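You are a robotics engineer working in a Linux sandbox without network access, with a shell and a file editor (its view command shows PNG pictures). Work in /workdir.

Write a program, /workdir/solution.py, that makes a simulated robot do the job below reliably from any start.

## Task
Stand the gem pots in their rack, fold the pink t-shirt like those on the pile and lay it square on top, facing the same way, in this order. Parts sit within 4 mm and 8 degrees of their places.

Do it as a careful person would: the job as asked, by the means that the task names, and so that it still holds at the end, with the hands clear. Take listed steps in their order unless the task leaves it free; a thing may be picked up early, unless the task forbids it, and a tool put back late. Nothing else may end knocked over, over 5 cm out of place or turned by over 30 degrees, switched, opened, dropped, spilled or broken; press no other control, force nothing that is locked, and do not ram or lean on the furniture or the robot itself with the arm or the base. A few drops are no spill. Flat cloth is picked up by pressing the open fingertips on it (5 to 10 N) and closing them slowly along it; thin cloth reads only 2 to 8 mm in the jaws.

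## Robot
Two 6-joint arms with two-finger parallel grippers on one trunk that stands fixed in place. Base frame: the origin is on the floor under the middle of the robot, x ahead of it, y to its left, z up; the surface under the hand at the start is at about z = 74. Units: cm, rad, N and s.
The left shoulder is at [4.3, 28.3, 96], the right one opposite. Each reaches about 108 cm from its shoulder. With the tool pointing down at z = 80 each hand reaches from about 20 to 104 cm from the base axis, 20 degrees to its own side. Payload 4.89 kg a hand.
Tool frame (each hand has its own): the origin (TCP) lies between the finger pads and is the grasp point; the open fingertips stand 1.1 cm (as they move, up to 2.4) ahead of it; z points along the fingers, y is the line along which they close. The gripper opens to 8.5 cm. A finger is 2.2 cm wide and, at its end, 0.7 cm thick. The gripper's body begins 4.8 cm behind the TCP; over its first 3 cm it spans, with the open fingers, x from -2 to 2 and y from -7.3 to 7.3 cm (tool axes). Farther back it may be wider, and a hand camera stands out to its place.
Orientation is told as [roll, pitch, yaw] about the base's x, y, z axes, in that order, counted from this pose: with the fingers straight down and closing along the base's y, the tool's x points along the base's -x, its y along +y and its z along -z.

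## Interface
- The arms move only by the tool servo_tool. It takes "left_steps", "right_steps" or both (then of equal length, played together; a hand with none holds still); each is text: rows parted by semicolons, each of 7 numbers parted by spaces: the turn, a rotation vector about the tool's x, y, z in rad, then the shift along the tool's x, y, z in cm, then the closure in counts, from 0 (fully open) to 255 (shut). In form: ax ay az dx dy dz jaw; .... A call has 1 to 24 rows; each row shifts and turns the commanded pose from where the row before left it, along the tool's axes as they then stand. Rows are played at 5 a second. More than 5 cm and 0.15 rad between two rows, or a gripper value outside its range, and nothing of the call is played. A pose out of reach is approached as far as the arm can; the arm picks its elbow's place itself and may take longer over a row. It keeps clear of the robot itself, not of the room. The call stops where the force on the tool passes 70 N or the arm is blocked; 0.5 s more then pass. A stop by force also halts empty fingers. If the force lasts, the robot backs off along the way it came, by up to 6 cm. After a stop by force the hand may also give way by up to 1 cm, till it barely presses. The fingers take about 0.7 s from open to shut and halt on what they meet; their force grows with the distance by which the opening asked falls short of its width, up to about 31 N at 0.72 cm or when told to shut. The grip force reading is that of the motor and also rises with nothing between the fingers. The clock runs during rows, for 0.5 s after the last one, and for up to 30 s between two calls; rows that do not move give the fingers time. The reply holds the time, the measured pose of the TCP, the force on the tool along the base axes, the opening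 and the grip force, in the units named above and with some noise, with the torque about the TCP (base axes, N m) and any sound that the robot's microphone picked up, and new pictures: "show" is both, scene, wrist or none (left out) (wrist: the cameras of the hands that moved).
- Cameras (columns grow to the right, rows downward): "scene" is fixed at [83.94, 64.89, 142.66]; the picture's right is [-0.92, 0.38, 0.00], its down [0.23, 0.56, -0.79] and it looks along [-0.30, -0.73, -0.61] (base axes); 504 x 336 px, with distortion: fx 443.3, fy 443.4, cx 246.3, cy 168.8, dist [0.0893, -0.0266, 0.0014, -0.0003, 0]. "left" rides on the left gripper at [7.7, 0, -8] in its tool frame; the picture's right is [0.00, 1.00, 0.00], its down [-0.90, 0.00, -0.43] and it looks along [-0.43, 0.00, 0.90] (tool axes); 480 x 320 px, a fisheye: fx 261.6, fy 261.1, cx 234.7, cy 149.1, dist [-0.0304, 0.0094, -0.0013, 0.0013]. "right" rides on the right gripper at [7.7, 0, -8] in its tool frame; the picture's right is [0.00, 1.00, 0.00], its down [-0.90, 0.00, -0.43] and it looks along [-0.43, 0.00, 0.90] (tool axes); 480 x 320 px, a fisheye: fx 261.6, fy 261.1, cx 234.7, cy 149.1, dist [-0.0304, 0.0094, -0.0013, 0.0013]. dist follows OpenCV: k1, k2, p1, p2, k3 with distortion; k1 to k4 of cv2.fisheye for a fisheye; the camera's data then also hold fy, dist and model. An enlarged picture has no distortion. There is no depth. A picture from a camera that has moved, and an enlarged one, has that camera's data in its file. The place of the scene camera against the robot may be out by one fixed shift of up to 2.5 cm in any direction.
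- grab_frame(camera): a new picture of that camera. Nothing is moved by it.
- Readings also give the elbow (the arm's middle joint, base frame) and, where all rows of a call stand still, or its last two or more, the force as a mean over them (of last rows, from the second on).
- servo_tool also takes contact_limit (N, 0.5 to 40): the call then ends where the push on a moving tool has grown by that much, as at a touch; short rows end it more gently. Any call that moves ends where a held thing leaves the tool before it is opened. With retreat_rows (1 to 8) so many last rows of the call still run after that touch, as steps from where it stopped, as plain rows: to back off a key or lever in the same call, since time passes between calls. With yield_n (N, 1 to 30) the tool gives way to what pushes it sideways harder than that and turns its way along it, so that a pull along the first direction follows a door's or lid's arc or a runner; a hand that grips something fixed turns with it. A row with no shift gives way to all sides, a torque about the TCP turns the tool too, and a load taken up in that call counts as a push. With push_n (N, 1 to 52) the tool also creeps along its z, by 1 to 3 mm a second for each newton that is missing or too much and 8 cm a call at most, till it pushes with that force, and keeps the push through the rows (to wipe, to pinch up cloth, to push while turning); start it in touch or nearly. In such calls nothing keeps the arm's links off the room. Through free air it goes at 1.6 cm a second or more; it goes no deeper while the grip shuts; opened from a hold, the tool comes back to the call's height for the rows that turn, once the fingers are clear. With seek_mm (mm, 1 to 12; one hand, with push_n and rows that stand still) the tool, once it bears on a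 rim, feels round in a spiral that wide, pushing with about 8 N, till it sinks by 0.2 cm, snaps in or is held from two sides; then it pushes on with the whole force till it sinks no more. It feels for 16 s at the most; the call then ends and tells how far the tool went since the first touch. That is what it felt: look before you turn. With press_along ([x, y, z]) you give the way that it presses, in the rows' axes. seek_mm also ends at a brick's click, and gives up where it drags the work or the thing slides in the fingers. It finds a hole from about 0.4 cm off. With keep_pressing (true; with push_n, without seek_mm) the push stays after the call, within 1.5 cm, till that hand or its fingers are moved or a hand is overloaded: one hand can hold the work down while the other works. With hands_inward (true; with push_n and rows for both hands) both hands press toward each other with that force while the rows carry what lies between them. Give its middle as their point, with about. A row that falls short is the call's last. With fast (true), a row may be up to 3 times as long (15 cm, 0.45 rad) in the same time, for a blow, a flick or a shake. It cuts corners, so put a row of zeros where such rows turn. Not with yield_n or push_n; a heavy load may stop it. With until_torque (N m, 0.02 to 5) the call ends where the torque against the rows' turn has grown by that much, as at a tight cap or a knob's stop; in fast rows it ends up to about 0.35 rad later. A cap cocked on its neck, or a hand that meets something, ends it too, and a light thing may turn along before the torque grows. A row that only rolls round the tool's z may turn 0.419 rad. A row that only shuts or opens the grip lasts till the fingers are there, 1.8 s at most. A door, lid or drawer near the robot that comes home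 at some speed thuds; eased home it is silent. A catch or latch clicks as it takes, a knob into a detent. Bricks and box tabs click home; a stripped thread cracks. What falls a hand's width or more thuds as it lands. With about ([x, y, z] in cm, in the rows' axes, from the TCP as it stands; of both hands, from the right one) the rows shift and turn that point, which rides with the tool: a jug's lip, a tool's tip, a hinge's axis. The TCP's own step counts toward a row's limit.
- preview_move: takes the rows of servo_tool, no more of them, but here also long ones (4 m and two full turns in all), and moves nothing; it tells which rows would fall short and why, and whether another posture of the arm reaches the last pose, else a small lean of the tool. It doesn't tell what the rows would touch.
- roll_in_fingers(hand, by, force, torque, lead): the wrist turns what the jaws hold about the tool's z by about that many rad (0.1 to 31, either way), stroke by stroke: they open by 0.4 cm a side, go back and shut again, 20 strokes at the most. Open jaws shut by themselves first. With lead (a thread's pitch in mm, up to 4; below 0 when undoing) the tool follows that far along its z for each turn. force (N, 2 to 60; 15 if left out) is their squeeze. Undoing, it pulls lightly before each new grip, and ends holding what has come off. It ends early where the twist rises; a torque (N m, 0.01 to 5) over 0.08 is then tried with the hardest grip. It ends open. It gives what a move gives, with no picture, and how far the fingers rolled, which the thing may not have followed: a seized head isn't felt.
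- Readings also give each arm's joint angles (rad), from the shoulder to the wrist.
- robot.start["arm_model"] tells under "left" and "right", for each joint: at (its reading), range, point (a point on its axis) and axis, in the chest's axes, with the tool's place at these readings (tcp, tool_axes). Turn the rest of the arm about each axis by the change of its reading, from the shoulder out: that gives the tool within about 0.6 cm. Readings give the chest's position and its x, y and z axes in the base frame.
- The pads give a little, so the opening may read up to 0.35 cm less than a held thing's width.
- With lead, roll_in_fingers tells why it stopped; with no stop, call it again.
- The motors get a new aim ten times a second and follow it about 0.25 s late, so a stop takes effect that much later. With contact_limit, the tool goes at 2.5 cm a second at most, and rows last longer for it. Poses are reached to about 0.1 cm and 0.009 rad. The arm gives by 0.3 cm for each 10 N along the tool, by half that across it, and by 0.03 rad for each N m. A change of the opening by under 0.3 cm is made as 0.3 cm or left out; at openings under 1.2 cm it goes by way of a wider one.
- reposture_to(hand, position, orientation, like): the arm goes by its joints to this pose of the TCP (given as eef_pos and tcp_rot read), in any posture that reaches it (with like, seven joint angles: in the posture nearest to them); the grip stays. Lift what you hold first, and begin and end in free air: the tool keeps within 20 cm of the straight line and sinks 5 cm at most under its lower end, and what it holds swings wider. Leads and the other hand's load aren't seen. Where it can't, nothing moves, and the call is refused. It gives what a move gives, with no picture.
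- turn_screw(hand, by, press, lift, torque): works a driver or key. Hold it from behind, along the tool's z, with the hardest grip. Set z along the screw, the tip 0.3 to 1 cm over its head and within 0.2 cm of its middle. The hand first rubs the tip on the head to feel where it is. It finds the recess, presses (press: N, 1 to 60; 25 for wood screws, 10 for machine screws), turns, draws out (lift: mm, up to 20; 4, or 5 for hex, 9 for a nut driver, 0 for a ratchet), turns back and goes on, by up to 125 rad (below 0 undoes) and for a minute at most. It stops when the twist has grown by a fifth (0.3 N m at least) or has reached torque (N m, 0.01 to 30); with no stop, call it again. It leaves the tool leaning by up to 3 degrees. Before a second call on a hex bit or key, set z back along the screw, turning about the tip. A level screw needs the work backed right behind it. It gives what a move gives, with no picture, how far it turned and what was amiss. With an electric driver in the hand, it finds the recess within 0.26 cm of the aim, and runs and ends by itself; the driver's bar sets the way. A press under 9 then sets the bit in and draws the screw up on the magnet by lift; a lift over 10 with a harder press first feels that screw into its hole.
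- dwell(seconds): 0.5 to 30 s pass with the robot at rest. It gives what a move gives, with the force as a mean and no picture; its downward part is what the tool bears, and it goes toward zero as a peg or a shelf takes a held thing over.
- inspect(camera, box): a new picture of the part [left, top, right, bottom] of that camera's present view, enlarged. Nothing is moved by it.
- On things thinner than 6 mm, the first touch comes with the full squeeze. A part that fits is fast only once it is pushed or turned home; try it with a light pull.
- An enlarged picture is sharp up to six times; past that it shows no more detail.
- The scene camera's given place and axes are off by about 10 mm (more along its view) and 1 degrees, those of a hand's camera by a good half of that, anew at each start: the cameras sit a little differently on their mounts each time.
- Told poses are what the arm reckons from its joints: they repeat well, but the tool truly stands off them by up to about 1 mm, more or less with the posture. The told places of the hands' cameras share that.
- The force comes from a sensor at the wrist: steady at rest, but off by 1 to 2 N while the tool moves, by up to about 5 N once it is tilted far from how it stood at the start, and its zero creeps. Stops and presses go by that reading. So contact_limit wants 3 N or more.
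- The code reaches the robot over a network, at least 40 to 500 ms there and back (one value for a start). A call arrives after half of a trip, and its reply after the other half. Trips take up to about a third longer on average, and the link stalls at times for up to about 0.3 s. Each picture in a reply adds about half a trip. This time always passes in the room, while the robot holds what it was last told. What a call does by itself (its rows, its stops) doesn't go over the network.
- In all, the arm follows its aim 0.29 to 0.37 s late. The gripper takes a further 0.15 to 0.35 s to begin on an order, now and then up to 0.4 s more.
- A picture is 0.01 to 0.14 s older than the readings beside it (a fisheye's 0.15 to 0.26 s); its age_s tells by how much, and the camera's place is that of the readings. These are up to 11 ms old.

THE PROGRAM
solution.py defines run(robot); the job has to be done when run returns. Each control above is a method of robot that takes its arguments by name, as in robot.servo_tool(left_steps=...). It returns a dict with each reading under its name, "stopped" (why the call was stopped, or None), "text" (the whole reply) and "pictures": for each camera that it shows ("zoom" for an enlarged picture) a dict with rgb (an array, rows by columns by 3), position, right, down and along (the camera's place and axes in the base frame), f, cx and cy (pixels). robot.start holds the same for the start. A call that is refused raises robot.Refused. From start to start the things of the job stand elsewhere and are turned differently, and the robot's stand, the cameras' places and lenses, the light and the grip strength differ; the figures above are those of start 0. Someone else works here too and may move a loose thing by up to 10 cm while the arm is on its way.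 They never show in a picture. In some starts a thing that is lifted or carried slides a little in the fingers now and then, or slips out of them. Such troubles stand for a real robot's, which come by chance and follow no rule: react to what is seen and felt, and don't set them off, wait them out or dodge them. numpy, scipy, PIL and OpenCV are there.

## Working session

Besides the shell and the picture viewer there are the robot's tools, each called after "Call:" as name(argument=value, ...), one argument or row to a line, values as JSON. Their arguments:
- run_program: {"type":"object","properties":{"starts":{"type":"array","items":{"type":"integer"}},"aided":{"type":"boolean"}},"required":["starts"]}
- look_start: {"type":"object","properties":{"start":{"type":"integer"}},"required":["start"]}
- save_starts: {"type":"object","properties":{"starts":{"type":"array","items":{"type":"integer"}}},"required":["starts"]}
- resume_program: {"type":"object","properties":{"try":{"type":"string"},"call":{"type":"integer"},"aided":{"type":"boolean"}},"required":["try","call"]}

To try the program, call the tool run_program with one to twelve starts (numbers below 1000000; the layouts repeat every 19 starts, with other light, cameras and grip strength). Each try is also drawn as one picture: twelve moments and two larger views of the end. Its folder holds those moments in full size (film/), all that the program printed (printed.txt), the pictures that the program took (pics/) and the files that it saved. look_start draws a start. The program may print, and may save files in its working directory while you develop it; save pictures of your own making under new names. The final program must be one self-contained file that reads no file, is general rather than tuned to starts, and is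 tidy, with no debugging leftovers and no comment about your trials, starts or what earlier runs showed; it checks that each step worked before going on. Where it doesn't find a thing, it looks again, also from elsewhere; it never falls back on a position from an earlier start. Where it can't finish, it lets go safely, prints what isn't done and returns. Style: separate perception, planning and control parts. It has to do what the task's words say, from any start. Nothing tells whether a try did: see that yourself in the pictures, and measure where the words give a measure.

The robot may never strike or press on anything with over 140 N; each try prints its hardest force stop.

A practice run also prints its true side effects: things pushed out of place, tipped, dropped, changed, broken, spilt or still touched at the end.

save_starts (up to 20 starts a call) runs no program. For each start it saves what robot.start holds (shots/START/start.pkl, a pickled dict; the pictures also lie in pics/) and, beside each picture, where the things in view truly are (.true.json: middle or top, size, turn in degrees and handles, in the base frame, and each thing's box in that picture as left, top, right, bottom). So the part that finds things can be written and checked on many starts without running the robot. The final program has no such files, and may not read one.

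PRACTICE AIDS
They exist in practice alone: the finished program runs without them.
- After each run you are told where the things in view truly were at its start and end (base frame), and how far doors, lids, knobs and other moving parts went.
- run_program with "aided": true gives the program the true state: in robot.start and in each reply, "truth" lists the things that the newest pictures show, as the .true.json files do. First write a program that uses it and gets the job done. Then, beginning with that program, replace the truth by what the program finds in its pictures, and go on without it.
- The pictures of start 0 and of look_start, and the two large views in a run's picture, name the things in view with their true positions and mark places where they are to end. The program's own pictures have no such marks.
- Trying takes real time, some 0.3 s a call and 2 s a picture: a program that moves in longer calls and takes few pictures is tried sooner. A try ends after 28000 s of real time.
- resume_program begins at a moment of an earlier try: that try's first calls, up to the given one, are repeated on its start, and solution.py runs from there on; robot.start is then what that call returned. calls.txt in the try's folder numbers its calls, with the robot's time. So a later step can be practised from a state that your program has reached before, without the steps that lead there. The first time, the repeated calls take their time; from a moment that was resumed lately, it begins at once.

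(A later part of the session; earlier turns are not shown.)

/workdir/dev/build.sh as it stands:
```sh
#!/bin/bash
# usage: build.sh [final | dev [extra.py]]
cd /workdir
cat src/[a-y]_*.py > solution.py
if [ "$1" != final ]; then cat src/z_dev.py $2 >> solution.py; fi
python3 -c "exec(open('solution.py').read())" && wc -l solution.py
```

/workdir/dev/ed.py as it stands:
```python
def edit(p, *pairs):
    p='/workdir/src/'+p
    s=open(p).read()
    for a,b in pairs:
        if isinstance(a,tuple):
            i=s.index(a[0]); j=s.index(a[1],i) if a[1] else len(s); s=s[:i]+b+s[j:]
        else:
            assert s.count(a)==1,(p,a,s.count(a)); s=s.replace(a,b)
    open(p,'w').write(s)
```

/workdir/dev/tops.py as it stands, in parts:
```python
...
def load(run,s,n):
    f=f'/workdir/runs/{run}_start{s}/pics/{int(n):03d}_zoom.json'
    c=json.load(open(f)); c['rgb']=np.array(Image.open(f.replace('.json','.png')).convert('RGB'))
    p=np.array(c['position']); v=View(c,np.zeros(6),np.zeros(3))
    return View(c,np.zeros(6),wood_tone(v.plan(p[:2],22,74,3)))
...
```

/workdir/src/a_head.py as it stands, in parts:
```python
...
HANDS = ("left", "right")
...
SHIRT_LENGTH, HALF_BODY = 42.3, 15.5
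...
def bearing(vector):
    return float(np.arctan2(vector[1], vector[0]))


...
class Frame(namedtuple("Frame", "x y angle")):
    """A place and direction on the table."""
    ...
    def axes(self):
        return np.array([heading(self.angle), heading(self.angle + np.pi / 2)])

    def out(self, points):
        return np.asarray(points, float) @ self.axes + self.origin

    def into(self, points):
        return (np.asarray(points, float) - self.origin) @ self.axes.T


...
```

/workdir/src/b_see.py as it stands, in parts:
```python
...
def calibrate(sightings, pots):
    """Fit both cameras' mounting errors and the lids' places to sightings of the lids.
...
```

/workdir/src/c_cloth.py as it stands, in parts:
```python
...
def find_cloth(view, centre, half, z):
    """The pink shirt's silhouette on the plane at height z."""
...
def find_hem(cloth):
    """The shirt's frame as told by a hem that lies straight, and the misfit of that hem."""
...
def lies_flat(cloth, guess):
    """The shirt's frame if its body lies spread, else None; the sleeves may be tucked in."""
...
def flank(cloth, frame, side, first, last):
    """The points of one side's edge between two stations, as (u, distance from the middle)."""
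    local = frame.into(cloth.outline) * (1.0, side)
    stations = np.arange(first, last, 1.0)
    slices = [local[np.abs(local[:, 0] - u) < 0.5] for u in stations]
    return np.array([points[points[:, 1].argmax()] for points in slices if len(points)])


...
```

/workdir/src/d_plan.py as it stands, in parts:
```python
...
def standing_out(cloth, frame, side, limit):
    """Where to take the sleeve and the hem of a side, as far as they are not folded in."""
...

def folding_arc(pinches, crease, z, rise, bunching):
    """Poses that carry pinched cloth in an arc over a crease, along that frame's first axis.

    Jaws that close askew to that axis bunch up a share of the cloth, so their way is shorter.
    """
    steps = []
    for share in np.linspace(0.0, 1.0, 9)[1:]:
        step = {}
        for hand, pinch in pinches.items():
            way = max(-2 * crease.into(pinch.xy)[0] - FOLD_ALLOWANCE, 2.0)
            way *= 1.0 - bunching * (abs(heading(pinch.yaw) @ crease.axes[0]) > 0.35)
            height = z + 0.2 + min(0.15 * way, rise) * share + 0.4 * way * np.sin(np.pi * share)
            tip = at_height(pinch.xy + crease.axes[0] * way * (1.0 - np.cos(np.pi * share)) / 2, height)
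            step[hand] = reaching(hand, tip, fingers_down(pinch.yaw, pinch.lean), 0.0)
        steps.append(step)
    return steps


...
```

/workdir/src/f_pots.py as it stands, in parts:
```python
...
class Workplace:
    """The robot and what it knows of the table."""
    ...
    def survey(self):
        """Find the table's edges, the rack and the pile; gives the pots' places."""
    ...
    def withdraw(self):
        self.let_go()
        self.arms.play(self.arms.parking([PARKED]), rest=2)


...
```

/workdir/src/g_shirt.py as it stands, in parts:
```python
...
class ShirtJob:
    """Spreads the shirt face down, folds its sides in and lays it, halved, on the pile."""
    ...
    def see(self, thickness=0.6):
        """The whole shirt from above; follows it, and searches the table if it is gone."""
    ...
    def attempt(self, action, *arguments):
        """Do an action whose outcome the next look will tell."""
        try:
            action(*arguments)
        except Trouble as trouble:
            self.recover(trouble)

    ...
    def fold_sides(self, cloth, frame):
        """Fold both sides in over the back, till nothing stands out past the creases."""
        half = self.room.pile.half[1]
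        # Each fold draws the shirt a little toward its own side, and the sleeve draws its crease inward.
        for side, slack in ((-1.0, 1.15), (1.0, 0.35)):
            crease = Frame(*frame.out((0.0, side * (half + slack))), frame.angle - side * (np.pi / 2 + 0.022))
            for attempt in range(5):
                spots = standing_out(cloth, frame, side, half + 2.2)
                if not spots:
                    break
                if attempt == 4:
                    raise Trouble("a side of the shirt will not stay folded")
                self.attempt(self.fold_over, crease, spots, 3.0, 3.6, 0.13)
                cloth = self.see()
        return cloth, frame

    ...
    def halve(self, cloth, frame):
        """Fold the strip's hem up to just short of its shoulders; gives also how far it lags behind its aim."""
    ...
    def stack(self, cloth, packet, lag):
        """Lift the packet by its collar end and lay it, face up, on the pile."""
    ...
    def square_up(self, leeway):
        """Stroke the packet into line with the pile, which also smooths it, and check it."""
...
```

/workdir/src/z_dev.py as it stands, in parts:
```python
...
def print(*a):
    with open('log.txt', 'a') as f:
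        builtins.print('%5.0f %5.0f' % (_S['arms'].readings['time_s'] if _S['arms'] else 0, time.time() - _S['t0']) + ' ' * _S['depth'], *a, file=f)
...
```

```bash
cd /workdir; python3 - <<'E'
exec(open('dev/ed.py').read())
edit('d_plan.py',('def folding_arc(','''def crease_for(spots, cloth, frame, crease):
    """The crease to carry spots over; a lone hem corner, which its sleeve has drawn askew, gets its own."""
    station, offset = frame.into(spots[0])
    if station < SHIRT_LENGTH - 9.0:
        return crease
    flat = frame.out((frame.into(cloth.outline)[:, 0].max() - 1.8, np.sign(offset) * (HALF_BODY + 0.5)))
    goal = flat - 2 * crease.into(flat)[0] * crease.axes[0]
    return Frame(*(spots[0] + goal) / 2, bearing(goal - spots[0]))


def folding_arc('''))
edit('g_shirt.py',('self.attempt(self.fold_over, crease, spots, 3.0, 3.6, 0.13)','self.attempt(self.fold_over, crease_for(spots, cloth, frame, crease), spots, 3.0, 3.6, 0.13)'))
E
cat > /tmp/m.py <<'E'
exec(open('/workdir/dev/tops.py').read().split("if __name__")[0])
v=load('049','163',159); c=find_cloth(v,v.position[:2],45,74.6); g,m=find_hem(c); f=lies_flat(c,g); print(f, m)
v=load('049','163',194); c=find_cloth(v,v.position[:2],45,74.6); sp=standing_out(c,f,1.0,11.65); print(f.into(np.array(sp)), f.into(c.outline)[:,0].max())
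print(np.round(flank(c,f,1.0,30,45),1).T)
E
python3 /tmp/m.py
```

```text
Frame(x=np.float64(36.87245002205602), y=np.float64(35.636565135776486), angle=np.float64(0.02036152101321596)) 0.4564946500417232
[[40.70370031 12.52753608]] 45.73447607466393
[[29.7 31.4 32.4 33.2 34.5 35.3 36.4 37.5 38.4 39.2 39.7 40.6 41.6 42.5
  43.7]
 [ 8.2  8.6  9.   9.2  9.8 10.6 11.6 12.7 13.4 13.6 13.8 13.8 13.3 12.2
  10.5]]
```

```bash
cd /workdir; cat > /tmp/x.py <<'E'
def DEV(robot):
    robot.start['pictures'] = {h: robot.grab_frame(camera=h)['pictures'][h] for h in HANDS}
    place = Workplace(robot); place.calibrate(place.survey())
    job = ShirtJob(place); job.middle = np.array([58.0, 36.0])
    job.stack(*job.halve(*job.fold_sides(job.see(), Frame(36.87, 35.64, 0.02))))
    job.square_up(0.0)
    place.withdraw()
E
dev/build.sh dev /tmp/x.py
```

```text
2039 solution.py
```

Call:
resume_program(
  try="049_start163",
  call=160,
)

```text
start 163: the program ran to its end; ended at 496 s after 107 calls; force stops 0; side effects: none; picture: runs/050_start163/film.png
truly, at the start (base frame, cm): pot rack middle [75.7, 9.1, 74.8], turned 92.0 degrees; gem pot middle [44.9, 21.5, 75.9], turned 72.0 degrees; gem pot middle [58.0, 6.6, 75.9], turned 44.0 degrees; gem pot middle [49.0, 12.5, 75.9], turned -60.0 degrees; pink t-shirt middle [61.2, 36.1, 76.6], its own corners (two of the hem, then the upper outer ends) [[63.0, 36.1, 74.1], [57.8, 40.2, 74.1], [54.5, 42.8, 74.5], [70.0, 31.6, 74.1]], the middle of its top edge [56.9, 46.8, 74.1], 24% lying open; folded green t-shirt middle [50.6, -13.2, 77.1], turned -90.0 degrees; folded white t-shirt middle [51.6, -12.9, 75.0], turned -92.0 degrees; wide petal ring middle [60.8, -36.7, 75.1], turned -90.0 degrees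; wide petal ring middle [45.8, -36.7, 75.1], turned -80.0 degrees
truly, at the end (base frame, cm): pot rack middle [75.7, 9.1, 74.8], turned 92.0 degrees; gem pot middle [75.9, 2.3, 76.5], turned 72.0 degrees; gem pot middle [75.7, 9.1, 76.5], turned 44.0 degrees; gem pot middle [75.4, 16.0, 76.5], turned -60.0 degrees; pink t-shirt middle [49.1, -13.0, 79.3], its own corners (two of the hem, then the upper outer ends) [[57.8, -11.4, 79.1], [59.6, -15.9, 79.2], [48.7, -8.3, 79.6], [50.1, -17.1, 78.9]], the middle of its top edge [60.1, -13.2, 78.6], 27% lying open; wide petal ring middle [45.9, -50.6, 75.1], turned -60.0 degrees; wide petal ring middle [45.8, -36.7, 75.1], turned -80.0 degrees; stamen ring middle [42.8, -61.5, 74.5], turned -90.0 degrees; leaf pair middle [62.8, -48.0, 74.6], turned 0.0 degrees; wide petal ring middle [60.8, -36.7, 75.1], turned -90.0 degrees; stem planter middle [61.8, -71.5, 84.7], turned -90.0 degrees
```

```bash
cd /workdir/runs/050_start163; cat log.txt | cut -c1-200 | tail -40; python3 - <<'E'
import cv2,glob,numpy as np
T=[cv2.resize(cv2.imread(f),(400,400)) for f in sorted(glob.glob('c??.png'))][:6]
while len(T)%3: T.append(np.zeros_like(T[0]))
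cv2.imwrite('/workdir/view/s.png',np.vstack([np.hstack(T[i:i+3]) for i in range(0,len(T),3)]))
E
```

```text
  306   693 < survey () = ([76.08  0.85] [75.94  7.99] [75.63 15.12]) 
  335   725 < calibrate ( ([76.08  0.85] [75.94  7.99] [75.63 15.12])) = ([75.89  2.41] [75.67  9.11] [75.41 16.  ]) 
  340   731 > fold_over ( (78.78 43.07 -1.35) ([77.39 49.32]) 3.00 3.60 0.13)
  340   732  < choose  = {l:([77.39 49.32] 0.22 0.00)} 
  350   766  < press  = None [77.39, 49.3, 76.49] F[-2.3, 0.0, 5.8] o3.01 | [44.99, -46.93, 108.05] F[-0.3, 0.0, 0.0] o8.51
  353   789  < shut  = None [77.43, 49.25, 76.57] F[1.3, -1.6, 6.1] o0.29 | [45.0, -46.92, 108.05] F[-0.3, 0.0, 0.3] o8.51
  362   826 > fold_over ( (62.43 36.05 3.12) [[80.73 42.02] [80.9  29.26]] 3.20 3.00)
  362   827  < choose  = {l:([80.73 42.02] -1.59 0.00) r:([80.9  29.26] 0.80 0.55)} 
  375   868  < press  = None [80.74, 42.02, 76.67] F[0.5, 0.9, 4.0] o3.20 | [80.0, 28.38, 76.85] F[-0.1, -1.5, 6.8] o3.23
  383   927  < shut  = None [80.71, 42.0, 76.77] F[-0.6, 0.0, 4.6] o0.24 | [80.02, 28.4, 76.93] F[0.0, 0.3, 6.7] o0.56
  399   991 > stack ( Cloth(a=389 whole=True) ((50.12 36.02 -0.04) [11.06  9.56]) -1.32)
  403   996  PACKET [22.13 19.11] station -8.13 inward 2.20
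  403   997   cannot {l:P[42.29 43.5  76.4 ] r:P[41.7 29.2 76.4]}
  403   998   cannot {l:P[42.29 43.5  76.4 ] r:P[41.67 28.38 76.25]}
  403   998  < choose  = {l:([42.29 43.5 ] -1.61 0.35) r:([41.7 29.2] 1.53 0.00)} 
  416  1067  < press  = None [41.54, 44.32, 76.64] F[-0.5, -0.7, 3.9] o5.44 | [40.84, 29.17, 76.44] F[0.3, -1.2, 5.5] o5.41
  419  1098  scooped [41.46, 44.34, 76.91] F[-1.2, -0.4, 3.7] o0.51 | [40.8, 29.29, 76.79] F[-0.9, -0.7, 5.1] o0.72
  421  1122  < left_behind ( left (50.12 36.02 -0.04) [40.48 43.45]) = False 
  421  1124  < left_behind ( right (50.12 36.02 -0.04) [39.58 29.49]) = False 
  450  1266 ONPILE off [-2.86 -0.36] ang 1.8 size [21.63 18.85] fill 0.95
  450  1266 < misplacement (((47.64 -13.60 0.06) [10.82  9.42]) ((50.48 -13.16 0.03) [10.69  8.79])) = 3.21 
  450  1266 < misplacement (((47.64 -13.60 0.06) [10.82  9.42]) ((50.48 -13.16 0.03) [10.69  8.79])) = 3.21 
  460  1301 < press  = None [50.74, -6.78, 81.45] F[0.6, 0.5, 2.5] o0.00 | [51.6, -20.02, 81.47] F[-0.4, -0.4, 3.2] o0.00
  470  1343 ONPILE off [-1.6  -0.33] ang 2.8 size [21.5  19.26] fill 0.93
  470  1343 < misplacement (((48.89 -13.53 0.08) [10.75  9.63]) ((50.48 -13.16 0.03) [10.69  8.79])) = 2.20 
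  470  1343 < misplacement (((48.89 -13.53 0.08) [10.75  9.63]) ((50.48 -13.16 0.03) [10.69  8.79])) = 2.20 
  480  1369 < press  = None [48.37, -6.92, 81.49] F[-0.3, -0.2, 2.1] o0.00 | [49.41, -20.12, 81.45] F[-0.2, -0.2, 3.6] o0.00
  490  1403 ONPILE off [-0.15 -0.03] ang 0.5 size [21.48 19.4 ] fill 0.92
  490  1403 < misplacement (((50.34 -13.19 0.04) [10.74  9.7 ]) ((50.48 -13.16 0.03) [10.69  8.79])) = 0.26 
  490  1403  < is_face_up (Cloth(a=385 whole=True)) = True 
  490  1403  < collar_offset (Cloth(a=385 whole=True) ((50.34 -13.19 0.04) [10.74  9.7 ]) -3.78) = -0.40 
  490  1403 < flaw_of (Cloth(a=385 whole=True) ((50.34 -13.19 0.04) [10.74  9.7 ]) ((50.48 -13.16 0.03) [10.69  8.79]) 0.00) = None 
  495  1409 END
```

View /workdir/view/s.png

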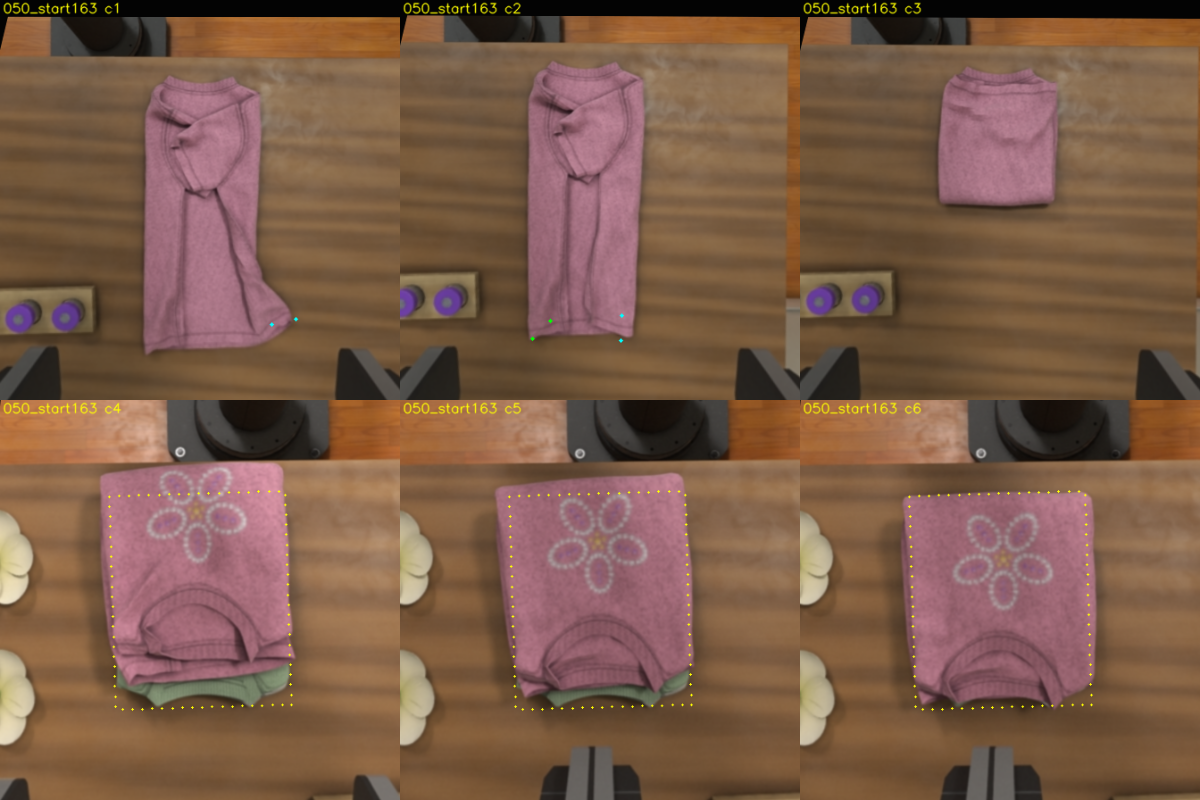

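```bash
cd /workdir; dev/build.sh final; cp solution.py dev/final_051.py; diff dev/final_049.py solution.py; python3 -m pyflakes solution.py 2>&1 | head; awk 'length>120' solution.py | wc -l
```

```text
1861 solution.py
916a917,926
> def crease_for(spots, cloth, frame, crease):
>     """The crease to carry spots over; a lone hem corner, which its sleeve has drawn askew, gets its own."""
>     station, offset = frame.into(spots[0])
>     if station < SHIRT_LENGTH - 9.0:
>         return crease
>     flat = frame.out((frame.into(cloth.outline)[:, 0].max() - 1.8, np.sign(offset) * (HALF_BODY + 0.5)))
>     goal = flat - 2 * crease.into(flat)[0] * crease.axes[0]
>     return Frame(*(spots[0] + goal) / 2, bearing(goal - spots[0]))
> 
> 
1716c1726
<                 self.attempt(self.fold_over, crease, spots, 3.0, 3.6, 0.13)
---
>                 self.attempt(self.fold_over, crease_for(spots, cloth, frame, crease), spots, 3.0, 3.6, 0.13)
python3.13: No module named pyflakes
0
```

Call:
run_program(
  starts=[171,173,175,176,177,178,182,183,184,185,187,189],
)

```text
start 171: the program ran to its end; ended at 451 s after 224 calls; force stops 0; side effects: none; picture: runs/051_start171/film.png
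truly, at the start (base frame, cm): pot rack middle [83.2, -12.9, 74.8], turned 13.0 degrees; gem pot middle [35.7, -8.8, 75.9], turned -45.0 degrees; gem pot middle [53.6, -7.8, 75.9], turned -96.0 degrees; gem pot middle [65.0, -8.9, 75.9], turned 172.0 degrees; pink t-shirt middle [51.3, 19.5, 76.6], its own corners (two of the hem, then the upper outer ends) [[52.9, 18.6, 74.1], [50.4, 24.8, 74.1], [48.8, 28.7, 74.5], [56.7, 11.3, 74.1]], the middle of its top edge [52.9, 30.9, 74.1], 24% lying open; folded green t-shirt middle [45.5, -32.7, 77.1], turned -86.0 degrees; folded white t-shirt middle [46.7, -32.1, 75.0], turned -89.0 degrees; wide petal ring middle [55.8, -51.6, 75.1], turned -90.0 degrees; wide petal ring middle [40.8, -51.6, 75.1], turned -80.0 degrees; leaf pair middle [57.8, -63.0, 74.6], turned 0.0 degrees; wide petal ring middle [40.9, -65.6, 75.1], turned -60.0 degrees
truly, at the end (base frame, cm): pot rack middle [83.2, -12.9, 74.8], turned 13.0 degrees; gem pot middle [76.5, -14.4, 76.5], turned -119.0 degrees; gem pot middle [83.2, -12.8, 76.5], turned -171.0 degrees; gem pot middle [89.8, -11.3, 76.5], turned 97.0 degrees; pink t-shirt middle [44.2, -32.6, 79.4], its own corners (two of the hem, then the upper outer ends) [[54.3, -30.0, 79.4], [53.7, -32.5, 79.4], [45.0, -27.4, 79.5], [47.3, -36.8, 79.1]], the middle of its top edge [53.9, -32.5, 80.1], 26% lying open; wide petal ring middle [40.8, -51.6, 75.1], turned -80.0 degrees; folded green t-shirt middle [45.5, -32.7, 77.1], turned -86.0 degrees; wide petal ring middle [55.8, -51.6, 75.1], turned -90.0 degrees; folded white t-shirt middle [46.7, -32.1, 75.0], turned -89.0 degrees; wide petal ring middle [40.9, -65.6, 75.1], turned -60.0 degrees; leaf pair middle [57.8, -63.0, 74.6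], turned 0.0 degrees; stamen ring middle [37.8, -76.5, 74.5], turned -90.0 degrees
truly, parts that move: light switch rocker turns from -7 (shut) to 7 (open) degrees: 7 at the start, 7 to 7 on the way, 7 at the end

start 173: the program ran to its end; ended at 448 s after 204 calls; force stops 0; side effects: none; picture: runs/051_start173/film.png
truly, at the start (base frame, cm): pot rack middle [84.9, -14.4, 74.8], turned 65.0 degrees; gem pot middle [50.1, 0.0, 75.9], turned -82.0 degrees; gem pot middle [64.5, 8.9, 75.9], turned 142.0 degrees; gem pot middle [58.1, 0.8, 75.9], turned -136.0 degrees; pink t-shirt middle [64.7, 27.8, 76.6], its own corners (two of the hem, then the upper outer ends) [[66.4, 26.9, 74.1], [63.7, 33.0, 74.1], [61.8, 36.8, 74.5], [70.6, 19.8, 74.1]], the middle of its top edge [65.9, 39.2, 74.1], 24% lying open; wide petal ring middle [60.8, -41.6, 75.1], turned -90.0 degrees; folded green t-shirt middle [51.7, -20.3, 77.1], turned -83.0 degrees; folded white t-shirt middle [52.8, -19.4, 75.0], turned -86.0 degrees; leaf pair middle [62.8, -53.0, 74.6], turned 0.0 degrees; wide petal ring middle [45.8, -41.6, 75.1], turned -80.0 degrees; wide petal ring middle [45.9, -55.6, 75.1], turned -60.0 degrees
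truly, at the end (base frame, cm): pot rack middle [84.9, -14.4, 74.8], turned 65.0 degrees; gem pot middle [84.9, -14.4, 76.5], turned -105.0 degrees; gem pot middle [82.1, -20.5, 76.5], turned 119.0 degrees; gem pot middle [87.8, -8.1, 76.5], turned 166.0 degrees; pink t-shirt middle [49.9, -20.5, 79.5], its own corners (two of the hem, then the upper outer ends) [[58.2, -16.5, 79.1], [60.4, -22.6, 79.6], [51.8, -15.8, 80.7], [49.7, -19.3, 78.6]], the middle of its top edge [61.1, -21.4, 79.0], 27% lying open; wide petal ring middle [45.8, -41.6, 75.1], turned -80.0 degrees; wide petal ring middle [45.9, -55.6, 75.1], turned -60.0 degrees; wide petal ring middle [60.8, -41.6, 75.1], turned -90.0 degrees; leaf pair middle [62.8, -53.0, 74.6], turned 0.0 degrees; stamen ring middle [42.8, -66.5, 74.5], turned -90.0 degrees; folded green t-shirt middle [51.7, -20.3, 77.1], turned -83.0 degrees; folded white t-shirt middle [52.8, -19.4, 75.0], turned -86.0 degrees

start 175: the program ran to its end; ended at 428 s after 215 calls; force stops 0; side effects: none; picture: runs/051_start175/film.png
truly, at the start (base frame, cm): pot rack middle [80.0, -18.5, 74.8], turned 45.0 degrees; gem pot middle [49.5, -4.3, 75.9], turned 144.0 degrees; gem pot middle [57.3, -3.9, 75.9], turned 146.0 degrees; gem pot middle [34.1, 1.9, 75.9], turned 108.0 degrees; pink t-shirt middle [55.1, 27.7, 76.6], its own corners (two of the hem, then the upper outer ends) [[57.0, 27.5, 74.1], [52.2, 32.1, 74.1], [49.0, 34.9, 74.5], [63.6, 22.5, 74.1]], the middle of its top edge [51.9, 38.7, 74.1], 24% lying open; folded green t-shirt middle [42.0, -22.4, 77.1], turned -87.0 degrees; folded white t-shirt middle [43.1, -21.8, 75.0], turned -90.0 degrees; wide petal ring middle [50.8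, -41.7, 75.1], turned -90.0 degrees; wide petal ring middle [35.8, -41.7, 75.1], turned -80.0 degrees
truly, at the end (base frame, cm): pot rack middle [80.0, -18.5, 74.8], turned 45.0 degrees; gem pot middle [80.0, -18.5, 76.5], turned 103.0 degrees; gem pot middle [75.2, -23.3, 76.5], turned 100.0 degrees; gem pot middle [84.9, -13.7, 76.5], turned 58.0 degrees; pink t-shirt middle [41.1, -22.3, 79.4], its own corners (two of the hem, then the upper outer ends) [[50.0, -19.8, 78.9], [50.4, -24.8, 78.6], [43.4, -17.2, 79.9], [41.8, -25.1, 79.6]], the middle of its top edge [52.5, -22.3, 78.4], 27% lying open; wide petal ring middle [50.8, -41.7, 75.1], turned -90.0 degrees; wide petal ring middle [35.8, -41.7, 75.1], turned -80.0 degrees; leaf pair middle [52.8, -53.0, 74.6], turned 0.0 degrees; wide petal ring middle [35.9, -55.6, 75.1], turned -60.0 degrees; folded green t-shirt middle [42.0, -22.4, 77.1], turned -87.0 degrees; stamen ring middle [32.8, -66.5, 74.5], turned -90.0 degrees; folded white t-shirt middle [43.1, -21.8, 75.0], turned -90.0 degrees; stem planter middle [51.8, -76.5, 84.7], turned -90.0 degrees

start 176: the program ran to its end; ended at 394 s after 203 calls; force stops 0; side effects: none; picture: runs/051_start176/film.png
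truly, at the start (base frame, cm): pot rack middle [86.4, -13.0, 74.8], turned -61.0 degrees; gem pot middle [45.2, 3.2, 75.9], turned 139.0 degrees; gem pot middle [58.0, -4.5, 75.9], turned 166.0 degrees; gem pot middle [67.2, -4.5, 75.9], turned 102.0 degrees; pink t-shirt middle [69.0, 13.6, 76.6], its own corners (two of the hem, then the upper outer ends) [[70.8, 13.1, 74.1], [66.8, 18.5, 74.1], [64.3, 21.8, 74.5], [76.3, 7.0, 74.1]], the middle of its top edge [67.7, 25.0, 74.1], 24% lying open; folded green t-shirt middle [54.5, -26.7, 77.1], turned -94.0 degrees; folded white t-shirt middle [55.5, -26.8, 75.0], turned -97.0 degrees; wide petal ring middle [65.8, -51.7, 75.1], turned -90.0 degrees; wide petal ring middle [50.8, -51.7, 75.1], turned -80.0 degrees; leaf pair middle [67.8, -63.0, 74.6], turned 0.0 degrees
truly, at the end (base frame, cm): pot rack middle [86.4, -13.0, 74.8], turned -61.0 degrees; gem pot middle [89.7, -19.1, 76.5], turned -153.0 degrees; gem pot middle [86.4, -13.1, 76.5], turned -159.0 degrees; gem pot middle [83.1, -7.1, 76.5], turned 130.0 degrees; pink t-shirt middle [52.9, -26.4, 79.4], its own corners (two of the hem, then the upper outer ends) [[62.5, -23.6, 79.1], [62.1, -30.4, 79.3], [54.5, -22.0, 79.7], [54.7, -30.3, 79.0]], the middle of its top edge [63.5, -27.5, 78.6], 27% lying open; wide petal ring middle [50.8, -51.7, 75.1], turned -80.0 degrees; folded green t-shirt middle [54.5, -26.7, 77.1], turned -94.0 degrees; wide petal ring middle [50.9, -65.6, 75.1], turned -60.0 degrees; wide petal ring middle [65.8, -51.7, 75.1], turned -90.0 degrees; folded white t-shirt middle [55.5, -26.8, 75.0], turned -97.0 degrees; leaf pair middle [67.8, -63.0, 74.6], turned 0.0 degrees; stamen ring middle [47.8, -76.5, 74.5],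 turned -90.0 degrees

start 177: the program ran to its end; ended at 411 s after 219 calls; force stops 0; side effects: none; picture: runs/051_start177/film.png
truly, at the start (base frame, cm): pot rack middle [77.4, -12.3, 74.8], turned 31.0 degrees; gem pot middle [33.8, -5.9, 75.9], turned -173.0 degrees; gem pot middle [60.2, 5.0, 75.9], turned -4.0 degrees; gem pot middle [45.3, -3.7, 75.9], turned -49.0 degrees; pink t-shirt middle [46.6, 22.2, 76.6], its own corners (two of the hem, then the upper outer ends) [[48.2, 21.2, 74.1], [45.9, 27.5, 74.1], [44.4, 31.4, 74.5], [51.8, 13.8, 74.1]], the middle of its top edge [48.6, 33.5, 74.1], 24% lying open; folded green t-shirt middle [41.5, -24.6, 77.1], turned -100.0 degrees; wide petal ring middle [50.8, -46.6, 75.1], turned -90.0 degrees; folded white t-shirt middle [42.5, -24.9, 75.0], turned -102.0 degrees; leaf pair middle [52.8, -58.0, 74.6], turned 0.0 degrees; wide petal ring middle [35.8, -46.7, 75.1], turned -80.0 degrees
truly, at the end (base frame, cm): pot rack middle [77.4, -12.3, 74.8], turned 31.0 degrees; gem pot middle [71.6, -15.8, 76.5], turned 118.0 degrees; gem pot middle [83.3, -8.8, 76.5], turned -61.0 degrees; gem pot middle [77.4, -12.3, 76.5], turned -106.0 degrees; pink t-shirt middle [40.4, -24.4, 79.4], its own corners (two of the hem, then the upper outer ends) [[49.0, -23.7, 78.8], [46.7, -26.9, 79.3], [44.1, -20.5, 79.4], [41.1, -29.5, 79.7]], the middle of its top edge [51.7, -25.7, 78.4], 27% lying open; wide petal ring middle [50.8, -46.6, 75.1], turned -90.0 degrees; wide petal ring middle [35.8, -46.7, 75.1], turned -80.0 degrees; leaf pair middle [52.8, -58.0, 74.6], turned 0.0 degrees; wide petal ring middle [35.9, -60.6, 75.1], turned -60.0 degrees; folded green t-shirt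 middle [41.5, -24.6, 77.1], turned -100.0 degrees; folded white t-shirt middle [42.5, -24.9, 75.0], turned -102.0 degrees; stamen ring middle [32.8, -71.5, 74.5], turned -90.0 degrees

start 178: the program ran to its end; ended at 414 s after 216 calls; force stops 0; side effects: none; picture: runs/051_start178/film.png
truly, at the start (base frame, cm): pot rack middle [88.4, -16.6, 74.8], turned -37.0 degrees; gem pot middle [41.2, -12.2, 75.9], turned -154.0 degrees; gem pot middle [46.7, -4.7, 75.9], turned 108.0 degrees; gem pot middle [65.3, -20.2, 75.9], turned 58.0 degrees; pink t-shirt middle [65.8, 11.0, 76.6], its own corners (two of the hem, then the upper outer ends) [[67.7, 11.1, 74.1], [62.2, 14.9, 74.1], [58.7, 17.3, 74.5], [74.9, 7.0, 74.1]], the middle of its top edge [61.0, 21.4, 74.1], 24% lying open; folded green t-shirt middle [51.8, -36.1, 77.1], turned -90.0 degrees; folded white t-shirt middle [52.8, -35.9, 75.0], turned -92.0 degrees; wide petal ring middle [60.8, -56.6, 75.1], turned -90.0 degrees; wide petal ring middle [45.9, -56.6, 75.1], turned -80.0 degrees; leaf pair middle [62.8, -68.0, 74.6], turned 0.0 degrees
truly, at the end (base frame, cm): pot rack middle [88.4, -16.6, 74.8], turned -37.0 degrees; gem pot middle [88.5, -16.7, 76.5], turned -97.0 degrees; gem pot middle [83.1, -12.5, 76.5], turned 159.0 degrees; gem pot middle [94.0, -20.7, 76.5], turned 109.0 degrees; pink t-shirt middle [50.3, -36.4, 79.4], its own corners (two of the hem, then the upper outer ends) [[61.1, -32.7, 78.9], [58.7, -39.4, 79.3], [52.8, -31.4, 79.5], [51.3, -41.9, 79.2]], the middle of its top edge [61.0, -35.0, 78.8], 26% lying open; folded green t-shirt middle [51.8, -36.1, 77.1], turned -90.0 degrees; wide petal ring middle [45.9, -56.6,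 75.1], turned -80.0 degrees; folded white t-shirt middle [52.8, -35.9, 75.0], turned -92.0 degrees; wide petal ring middle [60.8, -56.6, 75.1], turned -90.0 degrees; wide petal ring middle [45.9, -70.6, 75.1], turned -60.0 degrees; leaf pair middle [62.8, -68.0, 74.6], turned 0.0 degrees

start 182: the program ran to its end; ended at 518 s after 233 calls; force stops 0; side effects: none; picture: runs/051_start182/film.png
truly, at the start (base frame, cm): pot rack middle [75.7, 9.1, 74.8], turned 92.0 degrees; gem pot middle [44.9, 21.5, 75.9], turned 72.0 degrees; gem pot middle [58.0, 6.6, 75.9], turned 44.0 degrees; gem pot middle [49.0, 12.5, 75.9], turned -60.0 degrees; pink t-shirt middle [61.2, 36.1, 76.6], its own corners (two of the hem, then the upper outer ends) [[63.0, 36.1, 74.1], [57.8, 40.2, 74.1], [54.5, 42.8, 74.5], [70.0, 31.6, 74.1]], the middle of its top edge [56.9, 46.8, 74.1], 24% lying open; folded green t-shirt middle [50.6, -13.2, 77.1], turned -90.0 degrees; folded white t-shirt middle [51.6, -12.9, 75.0], turned -92.0 degrees; wide petal ring middle [60.8, -36.7, 75.1], turned -90.0 degrees; wide petal ring middle [45.8, -36.7, 75.1], turned -80.0 degrees
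truly, at the end (base frame, cm): pot rack middle [75.7, 9.1, 74.8], turned 92.0 degrees; gem pot middle [75.9, 2.3, 76.5], turned 72.0 degrees; gem pot middle [75.7, 9.1, 76.5], turned 44.0 degrees; gem pot middle [75.5, 16.0, 76.5], turned -60.0 degrees; pink t-shirt middle [49.0, -13.2, 79.5], its own corners (two of the hem, then the upper outer ends) [[58.3, -9.2, 79.1], [57.6, -16.0, 78.9], [49.1, -8.5, 79.8], [49.4, -17.5, 78.6]], the middle of its top edge [58.4, -12.5, 78.8], 28% lying open; wide petal ring middle [45.9, -50.6, 75.1], turned -60.0 degrees; wide petal ring middle [45.8, -36.7, 75.1], turned -80.0 degrees; stamen ring middle [42.8, -61.5, 74.5], turned -90.0 degrees; leaf pair middle [62.8, -48.0, 74.6], turned 0.0 degrees; wide petal ring middle [60.8, -36.7, 75.1], turned -90.0 degrees; stem planter middle [61.8, -71.5, 84.7], turned -90.0 degrees

start 183: the program ran to its end; ended at 461 s after 227 calls; force stops 0; side effects: none; picture: runs/051_start183/film.png
truly, at the start (base frame, cm): pot rack middle [91.8, -13.0, 74.8], turned -128.0 degrees; gem pot middle [48.3, 0.6, 75.9], turned -92.0 degrees; gem pot middle [54.9, -7.7, 75.9], turned 162.0 degrees; gem pot middle [77.8, -10.2, 75.9], turned -22.0 degrees; pink t-shirt middle [66.0, 12.1, 76.6], its own corners (two of the hem, then the upper outer ends) [[67.4, 10.9, 74.1], [66.3, 17.5, 74.1], [65.5, 21.6, 74.5], [69.7, 3.0, 74.1]], the middle of its top edge [70.0, 22.9, 74.1], 24% lying open; folded green t-shirt middle [59.7, -31.1, 77.1], turned -96.0 degrees; folded white t-shirt middle [60.7, -31.4, 75.0], turned -99.0 degrees; wide petal ring middle [65.8, -51.7, 75.1], turned -90.0 degrees; wide petal ring middle [50.8, -51.7, 75.1], turned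 -80.0 degrees
truly, at the end (base frame, cm): pot rack middle [91.8, -13.0, 74.8], turned -128.0 degrees; gem pot middle [96.0, -7.5, 76.5], turned -86.0 degrees; gem pot middle [91.8, -12.9, 76.5], turned 120.0 degrees; gem pot middle [87.6, -18.4, 76.5], turned -61.0 degrees; pink t-shirt middle [58.6, -30.8, 79.5], its own corners (two of the hem, then the upper outer ends) [[68.0, -29.7, 78.7], [68.7, -35.5, 79.4], [61.0, -25.7, 79.7], [62.3, -33.4, 79.8]], the middle of its top edge [69.5, -32.4, 78.6], 26% lying open; wide petal ring middle [50.8, -51.7, 75.1], turned -80.0 degrees; folded green t-shirt middle [59.7, -31.1, 77.1], turned -96.0 degrees; wide petal ring middle [50.9, -65.6, 75.1], turned -60.0 degrees; wide petal ring middle [65.8, -51.7, 75.1], turned -90.0 degrees; folded white t-shirt middle [60.7, -31.4, 75.0], turned -99.0 degrees; leaf pair middle [67.8, -63.0, 74.6], turned 0.0 degrees; stamen ring middle [47.8, -76.5, 74.5], turned -90.0 degrees
Pots: a move was stopped: stopped in row 7 (right hand): the held thing left the tool; the commanded pose is now the measured one

start 184: the program ran to its end; ended at 429 s after 229 calls; force stops 0; side effects: none; picture: runs/051_start184/film.png
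truly, at the start (base frame, cm): pot rack middle [68.8, -12.3, 74.8], turned 177.0 degrees; gem pot middle [59.2, 4.0, 75.9], turned 158.0 degrees; gem pot middle [44.8, -9.7, 75.9], turned 81.0 degrees; gem pot middle [66.0, -27.4, 75.9], turned 29.0 degrees; pink t-shirt middle [47.0, 19.3, 76.6], its own corners (two of the hem, then the upper outer ends) [[48.6, 18.2, 74.1], [46.7, 24.6, 74.1], [45.4, 28.6, 74.5], [51.6, 10.5, 74.1]], the middle of its top edge [49.8, 30.4, 74.1], 24% lying open; wide petal ring middle [50.8, -46.7, 75.1], turned -90.0 degrees; folded green t-shirt middle [40.0, -26.8, 77.1], turned -91.0 degrees; folded white t-shirt middle [41.0, -26.6, 75.0], turned -94.0 degrees; leaf pair middle [52.8, -58.0, 74.6], turned 0.0 degrees
truly, at the end (base frame, cm): pot rack middle [68.8, -12.3, 74.8], turned 177.0 degrees; gem pot middle [68.8, -12.3, 76.5], turned -116.0 degrees; gem pot middle [61.9, -11.9, 76.5], turned 167.0 degrees; gem pot middle [75.7, -12.6, 76.5], turned 67.0 degrees; pink t-shirt middle [39.8, -26.9, 79.5], its own corners (two of the hem, then the upper outer ends) [[50.3, -25.1, 79.0], [48.8, -29.9, 78.9], [44.4, -25.5, 80.1], [41.3, -29.9, 78.8]], the middle of its top edge [50.5, -26.9, 79.0], 26% lying open; wide petal ring middle [50.8, -46.7, 75.1], turned -90.0 degrees; wide petal ring middle [35.8, -46.7, 75.1], turned -80.0 degrees; leaf pair middle [52.8, -58.0, 74.6], turned 0.0 degrees; wide petal ring middle [35.9, -60.6, 75.1], turned -60.0 degrees; folded green t-shirt middle [40.0, -26.8, 77.1], turned -91.0 degrees; folded white t-shirt middle [41.0, -26.6, 75.0], turned -94.0 degrees; stamen ring middle [32.8, -71.5, 74.5], turned -90.0 degrees
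truly, parts that move: light switch rocker turns from -7 (shut) to 7 (open) degrees: 7 at the start, 7 to 7 on the way, 7 at the end
Pots: a move was stopped: stopped in row 6 (right hand): the held thing left the tool; the commanded pose is now the measured one

start 185: the program ran to its end; ended at 4020 s after 2379 calls; force stops 0; side effects: none; picture: runs/051_start185/film.png
truly, at the start (base frame, cm): pot rack middle [81.9, -6.4, 74.8], turned -73.0 degrees; gem pot middle [46.1, -2.2, 75.9], turned 35.0 degrees; gem pot middle [57.8, -13.8, 75.9], turned 168.0 degrees; gem pot middle [96.5, -23.2, 75.9], turned -54.0 degrees; pink t-shirt middle [58.8, 15.3, 76.6], its own corners (two of the hem, then the upper outer ends) [[60.3, 14.2, 74.1], [58.8, 20.7, 74.1], [57.8, 24.8, 74.5], [62.8, 6.3, 74.1]], the middle of its top edge [62.3, 26.3, 74.1], 24% lying open; folded green t-shirt middle [57.7, -32.1, 77.1], turned -83.0 degrees; folded white t-shirt middle [58.8, -31.2, 75.0], turned -85.0 degrees; wide petal ring middle [50.8, -51.7, 75.1], turned -80.0 degrees; wide petal ring middle [65.8, -51.7, 75.1], turned -90.0 degrees
truly, at the end (base frame, cm): pot rack middle [81.9, -6.4, 74.8], turned -73.0 degrees; gem pot middle [79.9, 0.1, 76.5], turned 51.0 degrees; gem pot middle [82.0, -6.4, 76.5], turned -175.0 degrees; gem pot middle [84.0, -12.9, 76.5], turned -35.0 degrees; pink t-shirt middle [77.0, 28.4, 74.7], its own corners (two of the hem, then the upper outer ends) [[83.3, 55.2, 73.8], [63.5, 33.4, 76.9], [80.4, 4.5, 74.2], [61.6, 36.8, 75.0]], the middle of its top edge [70.3, 13.7, 74.3], 54% lying open; wide petal ring middle [50.8, -51.7, 75.1], turned -80.0 degrees; folded green t-shirt middle [57.7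, -32.1, 77.1], turned -83.0 degrees; wide petal ring middle [50.9, -65.6, 75.1], turned -60.0 degrees; folded white t-shirt middle [58.8, -31.2, 75.0], turned -85.0 degrees; wide petal ring middle [65.8, -51.7, 75.1], turned -90.0 degrees; leaf pair middle [67.8, -63.0, 74.6], turned 0.0 degrees; stamen ring middle [47.8, -76.5, 74.5], turned -90.0 degrees
truly, parts that move: light switch rocker turns from -7 (shut) to 7 (open) degrees: 7 at the start, 7 to 7 on the way, 7 at the end
Pots: no pot is between the fingers
Shirt: there is no cloth between the fingers
Shirt: there is no cloth between the fingers
Shirt: there is no cloth between the fingers
Shirt: the shirt did not fold in half
Shirt: the shirt would not lie flat
Shirt: the shirt would not lie flat
Shirt: the shirt would not lie flat
Shirt: the shirt would not lie flat
Not done: folding the shirt onto the pile (the shirt does not lie folded on the pile).

start 187: the program ran to its end; ended at 504 s after 221 calls; force stops 0; side effects: none; picture: runs/051_start187/film.png
truly, at the start (base frame, cm): pot rack middle [76.1, -20.9, 74.8], turned 107.0 degrees; gem pot middle [49.7, -19.0, 75.9], turned 21.0 degrees; gem pot middle [39.2, -15.2, 75.9], turned 17.0 degrees; gem pot middle [60.4, -26.4, 75.9], turned -168.0 degrees; pink t-shirt middle [54.8, 8.1, 76.6], its own corners (two of the hem, then the upper outer ends) [[56.7, 7.7, 74.1], [52.6, 13.0, 74.1], [49.9, 16.3, 74.5], [62.3, 1.7, 74.1]], the middle of its top edge [53.3, 19.5, 74.1], 24% lying open; folded green t-shirt middle [45.0, -42.5, 77.1], turned -94.0 degrees; folded white t-shirt middle [46.0, -42.6, 75.0], turned -97.0 degrees; wide petal ring middle [55.8, -61.6, 75.1], turned -90.0 degrees; wide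 petal ring middle [40.9, -61.6, 75.1], turned -80.0 degrees; leaf pair middle [57.8, -73.0, 74.6], turned 0.0 degrees
truly, at the end (base frame, cm): pot rack middle [76.1, -20.9, 74.8], turned 107.0 degrees; gem pot middle [76.1, -20.9, 76.5], turned 39.0 degrees; gem pot middle [74.1, -14.3, 76.5], turned 34.0 degrees; gem pot middle [78.1, -27.4, 76.5], turned -151.0 degrees; pink t-shirt middle [43.9, -42.3, 79.4], its own corners (two of the hem, then the upper outer ends) [[53.9, -39.9, 79.1], [51.7, -46.2, 78.7], [45.7, -38.2, 79.7], [44.8, -44.5, 79.2]], the middle of its top edge [55.3, -44.0, 78.6], 26% lying open; folded green t-shirt middle [45.0, -42.5, 77.1], turned -94.0 degrees; folded white t-shirt middle [46.0, -42.6, 75.0], turned -97.0 degrees; wide petal ring middle [40.9, -61.6, 75.1], turned -80.0 degrees; wide petal ring middle [55.8, -61.6, 75.1], turned -90.0 degrees; wide petal ring middle [40.9, -75.6, 75.1], turned -60.0 degrees; leaf pair middle [57.8, -73.0, 74.6], turned 0.0 degrees

start 189: the program ran to its end; ended at 416 s after 213 calls; force stops 0; side effects: none; picture: runs/051_start189/film.png
truly, at the start (base frame, cm): pot rack middle [87.7, -21.3, 74.8], turned -77.0 degrees; gem pot middle [49.4, -11.2, 75.9], turned -48.0 degrees; gem pot middle [70.5, -1.8, 75.9], turned 139.0 degrees; gem pot middle [58.6, 5.9, 75.9], turned -77.0 degrees; pink t-shirt middle [65.1, 20.6, 76.6], its own corners (two of the hem, then the upper outer ends) [[67.0, 20.1, 74.1], [63.2, 25.6, 74.1], [60.7, 29.0, 74.5], [72.3, 13.8, 74.1]], the middle of its top edge [64.3, 32.1, 74.1], 24% lying open; folded green t-shirt middle [56.0, -26.9, 77.1], turned -94.0 degrees; folded white t-shirt middle [57.0, -27.0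, 75.0], turned -97.0 degrees; wide petal ring middle [60.8, -46.7, 75.1], turned -90.0 degrees; wide petal ring middle [45.8, -46.7, 75.1], turned -80.0 degrees
truly, at the end (base frame, cm): pot rack middle [87.7, -21.3, 74.8], turned -77.0 degrees; gem pot middle [86.2, -14.6, 76.5], turned -65.0 degrees; gem pot middle [87.7, -21.2, 76.5], turned 151.0 degrees; gem pot middle [89.3, -27.9, 76.5], turned -66.0 degrees; pink t-shirt middle [55.0, -26.6, 79.3], its own corners (two of the hem, then the upper outer ends) [[65.3, -24.7, 79.0], [64.7, -28.9, 79.8], [57.2, -21.8, 79.5], [56.9, -31.5, 79.1]], the middle of its top edge [65.8, -27.7, 79.0], 27% lying open; wide petal ring middle [45.8, -46.7, 75.1], turned -80.0 degrees; wide petal ring middle [45.9, -60.6, 75.1], turned -60.0 degrees; wide petal ring middle [60.8, -46.7, 75.1], turned -90.0 degrees; folded green t-shirt middle [56.0, -26.9, 77.1], turned -94.0 degrees; leaf pair middle [62.8, -58.0, 74.6], turned 0.0 degrees; folded white t-shirt middle [57.0, -27.0, 75.0], turned -97.0 degrees; stamen ring middle [42.8, -71.5, 74.5], turned -90.0 degrees
```

```bash
cd /workdir; cmp solution.py dev/final_051.py && echo same; A="171:45.5,-32.7,-86 173:51.7,-20.3,-83 175:42.0,-22.4,-87 176:54.5,-26.7,-94 177:41.5,-24.6,-100 178:51.8,-36.1,-90 182:50.6,-13.2,-90 183:59.7,-31.1,-96 184:40.0,-26.8,-91 187:45.0,-42.5,-94 189:56.0,-26.9,-94"; (timeout 60 python3 dev/judge.py 051 $A &  timeout 60 python3 dev/pile_pics.py 051 $A; wait); python3 - <<'E'
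import numpy as np
D={171:(83.2,-12.9,13,[(76.5,-14.4),(83.2,-12.8),(89.8,-11.3)]),173:(84.9,-14.4,65,[(84.9,-14.4),(82.1,-20.5),(87.8,-8.1)]),175:(80,-18.5,45,[(80,-18.5),(75.2,-23.3),(84.9,-13.7)]),176:(86.4,-13,-61,[(89.7,-19.1),(86.4,-13.1),(83.1,-7.1)]),177:(77.4,-12.3,31,[(71.6,-15.8),(83.3,-8.8),(77.4,-12.3)]),178:(88.4,-16.6,-37,[(88.5,-16.7),(83.1,-12.5),(94,-20.7)]),182:(75.7,9.1,92,[(75.9,2.3),(75.7,9.1),(75.5,16)]),183:(91.8,-13,-128,[(96,-7.5),(91.8,-12.9),(87.6,-18.4)]),184:(68.8,-12.3,177,[(68.8,-12.3),(61.9,-11.9),(75.7,-12.6)]),185:(81.9,-6.4,-73,[(79.9,.1),(82,-6.4),(84,-12.9)]),187:(76.1,-20.9,107,[(76.1,-20.9),(74.1,-14.3),(78.1,-27.4)]),189:(87.7,-21.3,-77,[(86.2,-14.6),(87.7,-21.2),(89.3,-27.9)])}
for s,(x,y,a,P) in D.items():
    a=np.radians(a); W=np.array([x,y])+np.outer([-6.8,0,6.8],[np.cos(a),np.sin(a)])
    print(s,[round(10*np.linalg.norm(W-p,axis=1).min(),1) for p in P])
E
```

```text
same
171 green [21.7 17.9] pink [21.5 19.2] edges past green: crease 0.2 collar -0.4 right 0.6 left 0.8 fill 0.93 (green 0.91)
173 green [21.9 18.1] pink [22.6 20.1] edges past green: crease 0.8 collar -0.1 right 1.3 left 0.7 fill 0.91 (green 0.91)
175 green [22.2 18.3] pink [23.  20.2] edges past green: crease -0.1 collar 0.9 right 0.9 left 1.0 fill 0.91 (green 0.91)
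176 green [22.3 18.5] pink [23.2 20.5] edges past green: crease 0.7 collar 0.2 right 1.0 left 1.0 fill 0.87 (green 0.91)
177 green [21.4 17.6] pink [22. 19.] edges past green: crease -0.0 collar 0.6 right 0.9 left 0.5 fill 0.91 (green 0.91)
178 green [21.9 18. ] pink [22.1 19.5] edges past green: crease 0.2 collar 0.0 right 1.2 left 0.2 fill 0.89 (green 0.91)
182 green [22.1 18.2] pink [22.  20.5] edges past green: crease 0.2 collar -0.4 right 1.5 left 0.8 fill 0.94 (green 0.92)
183 green [21.5 17.7] pink [22.2 18.7] edges past green: crease 0.1 collar 0.6 right 0.4 left 0.7 fill 0.91 (green 0.91)
184 green [21.1 17.4] pink [21.1 18.9] edges past green: crease -0.8 collar 0.8 right 0.9 left 0.6 fill 0.91 (green 0.92)
187 green [21.7 18. ] pink [22.7 18.9] edges past green: crease 0.4 collar 0.6 right 0.4 left 0.5 fill 0.92 (green 0.91)
189 green [21.4 17.7] pink [21.9 19.3] edges past green: crease -0.0 collar 0.5 right 1.0 left 0.6 fill 0.90 (green 0.91)
171 [np.float64(0.8), np.float64(1.0), np.float64(0.7)]
173 [np.float64(0.0), np.float64(1.0), np.float64(1.4)]
175 [np.float64(0.0), np.float64(0.1), np.float64(0.9)]
176 [np.float64(1.5), np.float64(1.0), np.float64(0.5)]
177 [np.float64(0.3), np.float64(0.7), np.float64(0.0)]
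178 [np.float64(1.4), np.float64(1.3), np.float64(1.7)]
182 [np.float64(0.4), np.float64(0.0), np.float64(1.1)]
183 [np.float64(1.4), np.float64(1.0), np.float64(0.4)]
184 [np.float64(0.0), np.float64(1.2), np.float64(1.2)]
185 [np.float64(0.1), np.float64(1.0), np.float64(1.1)]
187 [np.float64(0.0), np.float64(1.0), np.float64(0.1)]
189 [np.float64(0.8), np.float64(1.0), np.float64(0.7)]
```

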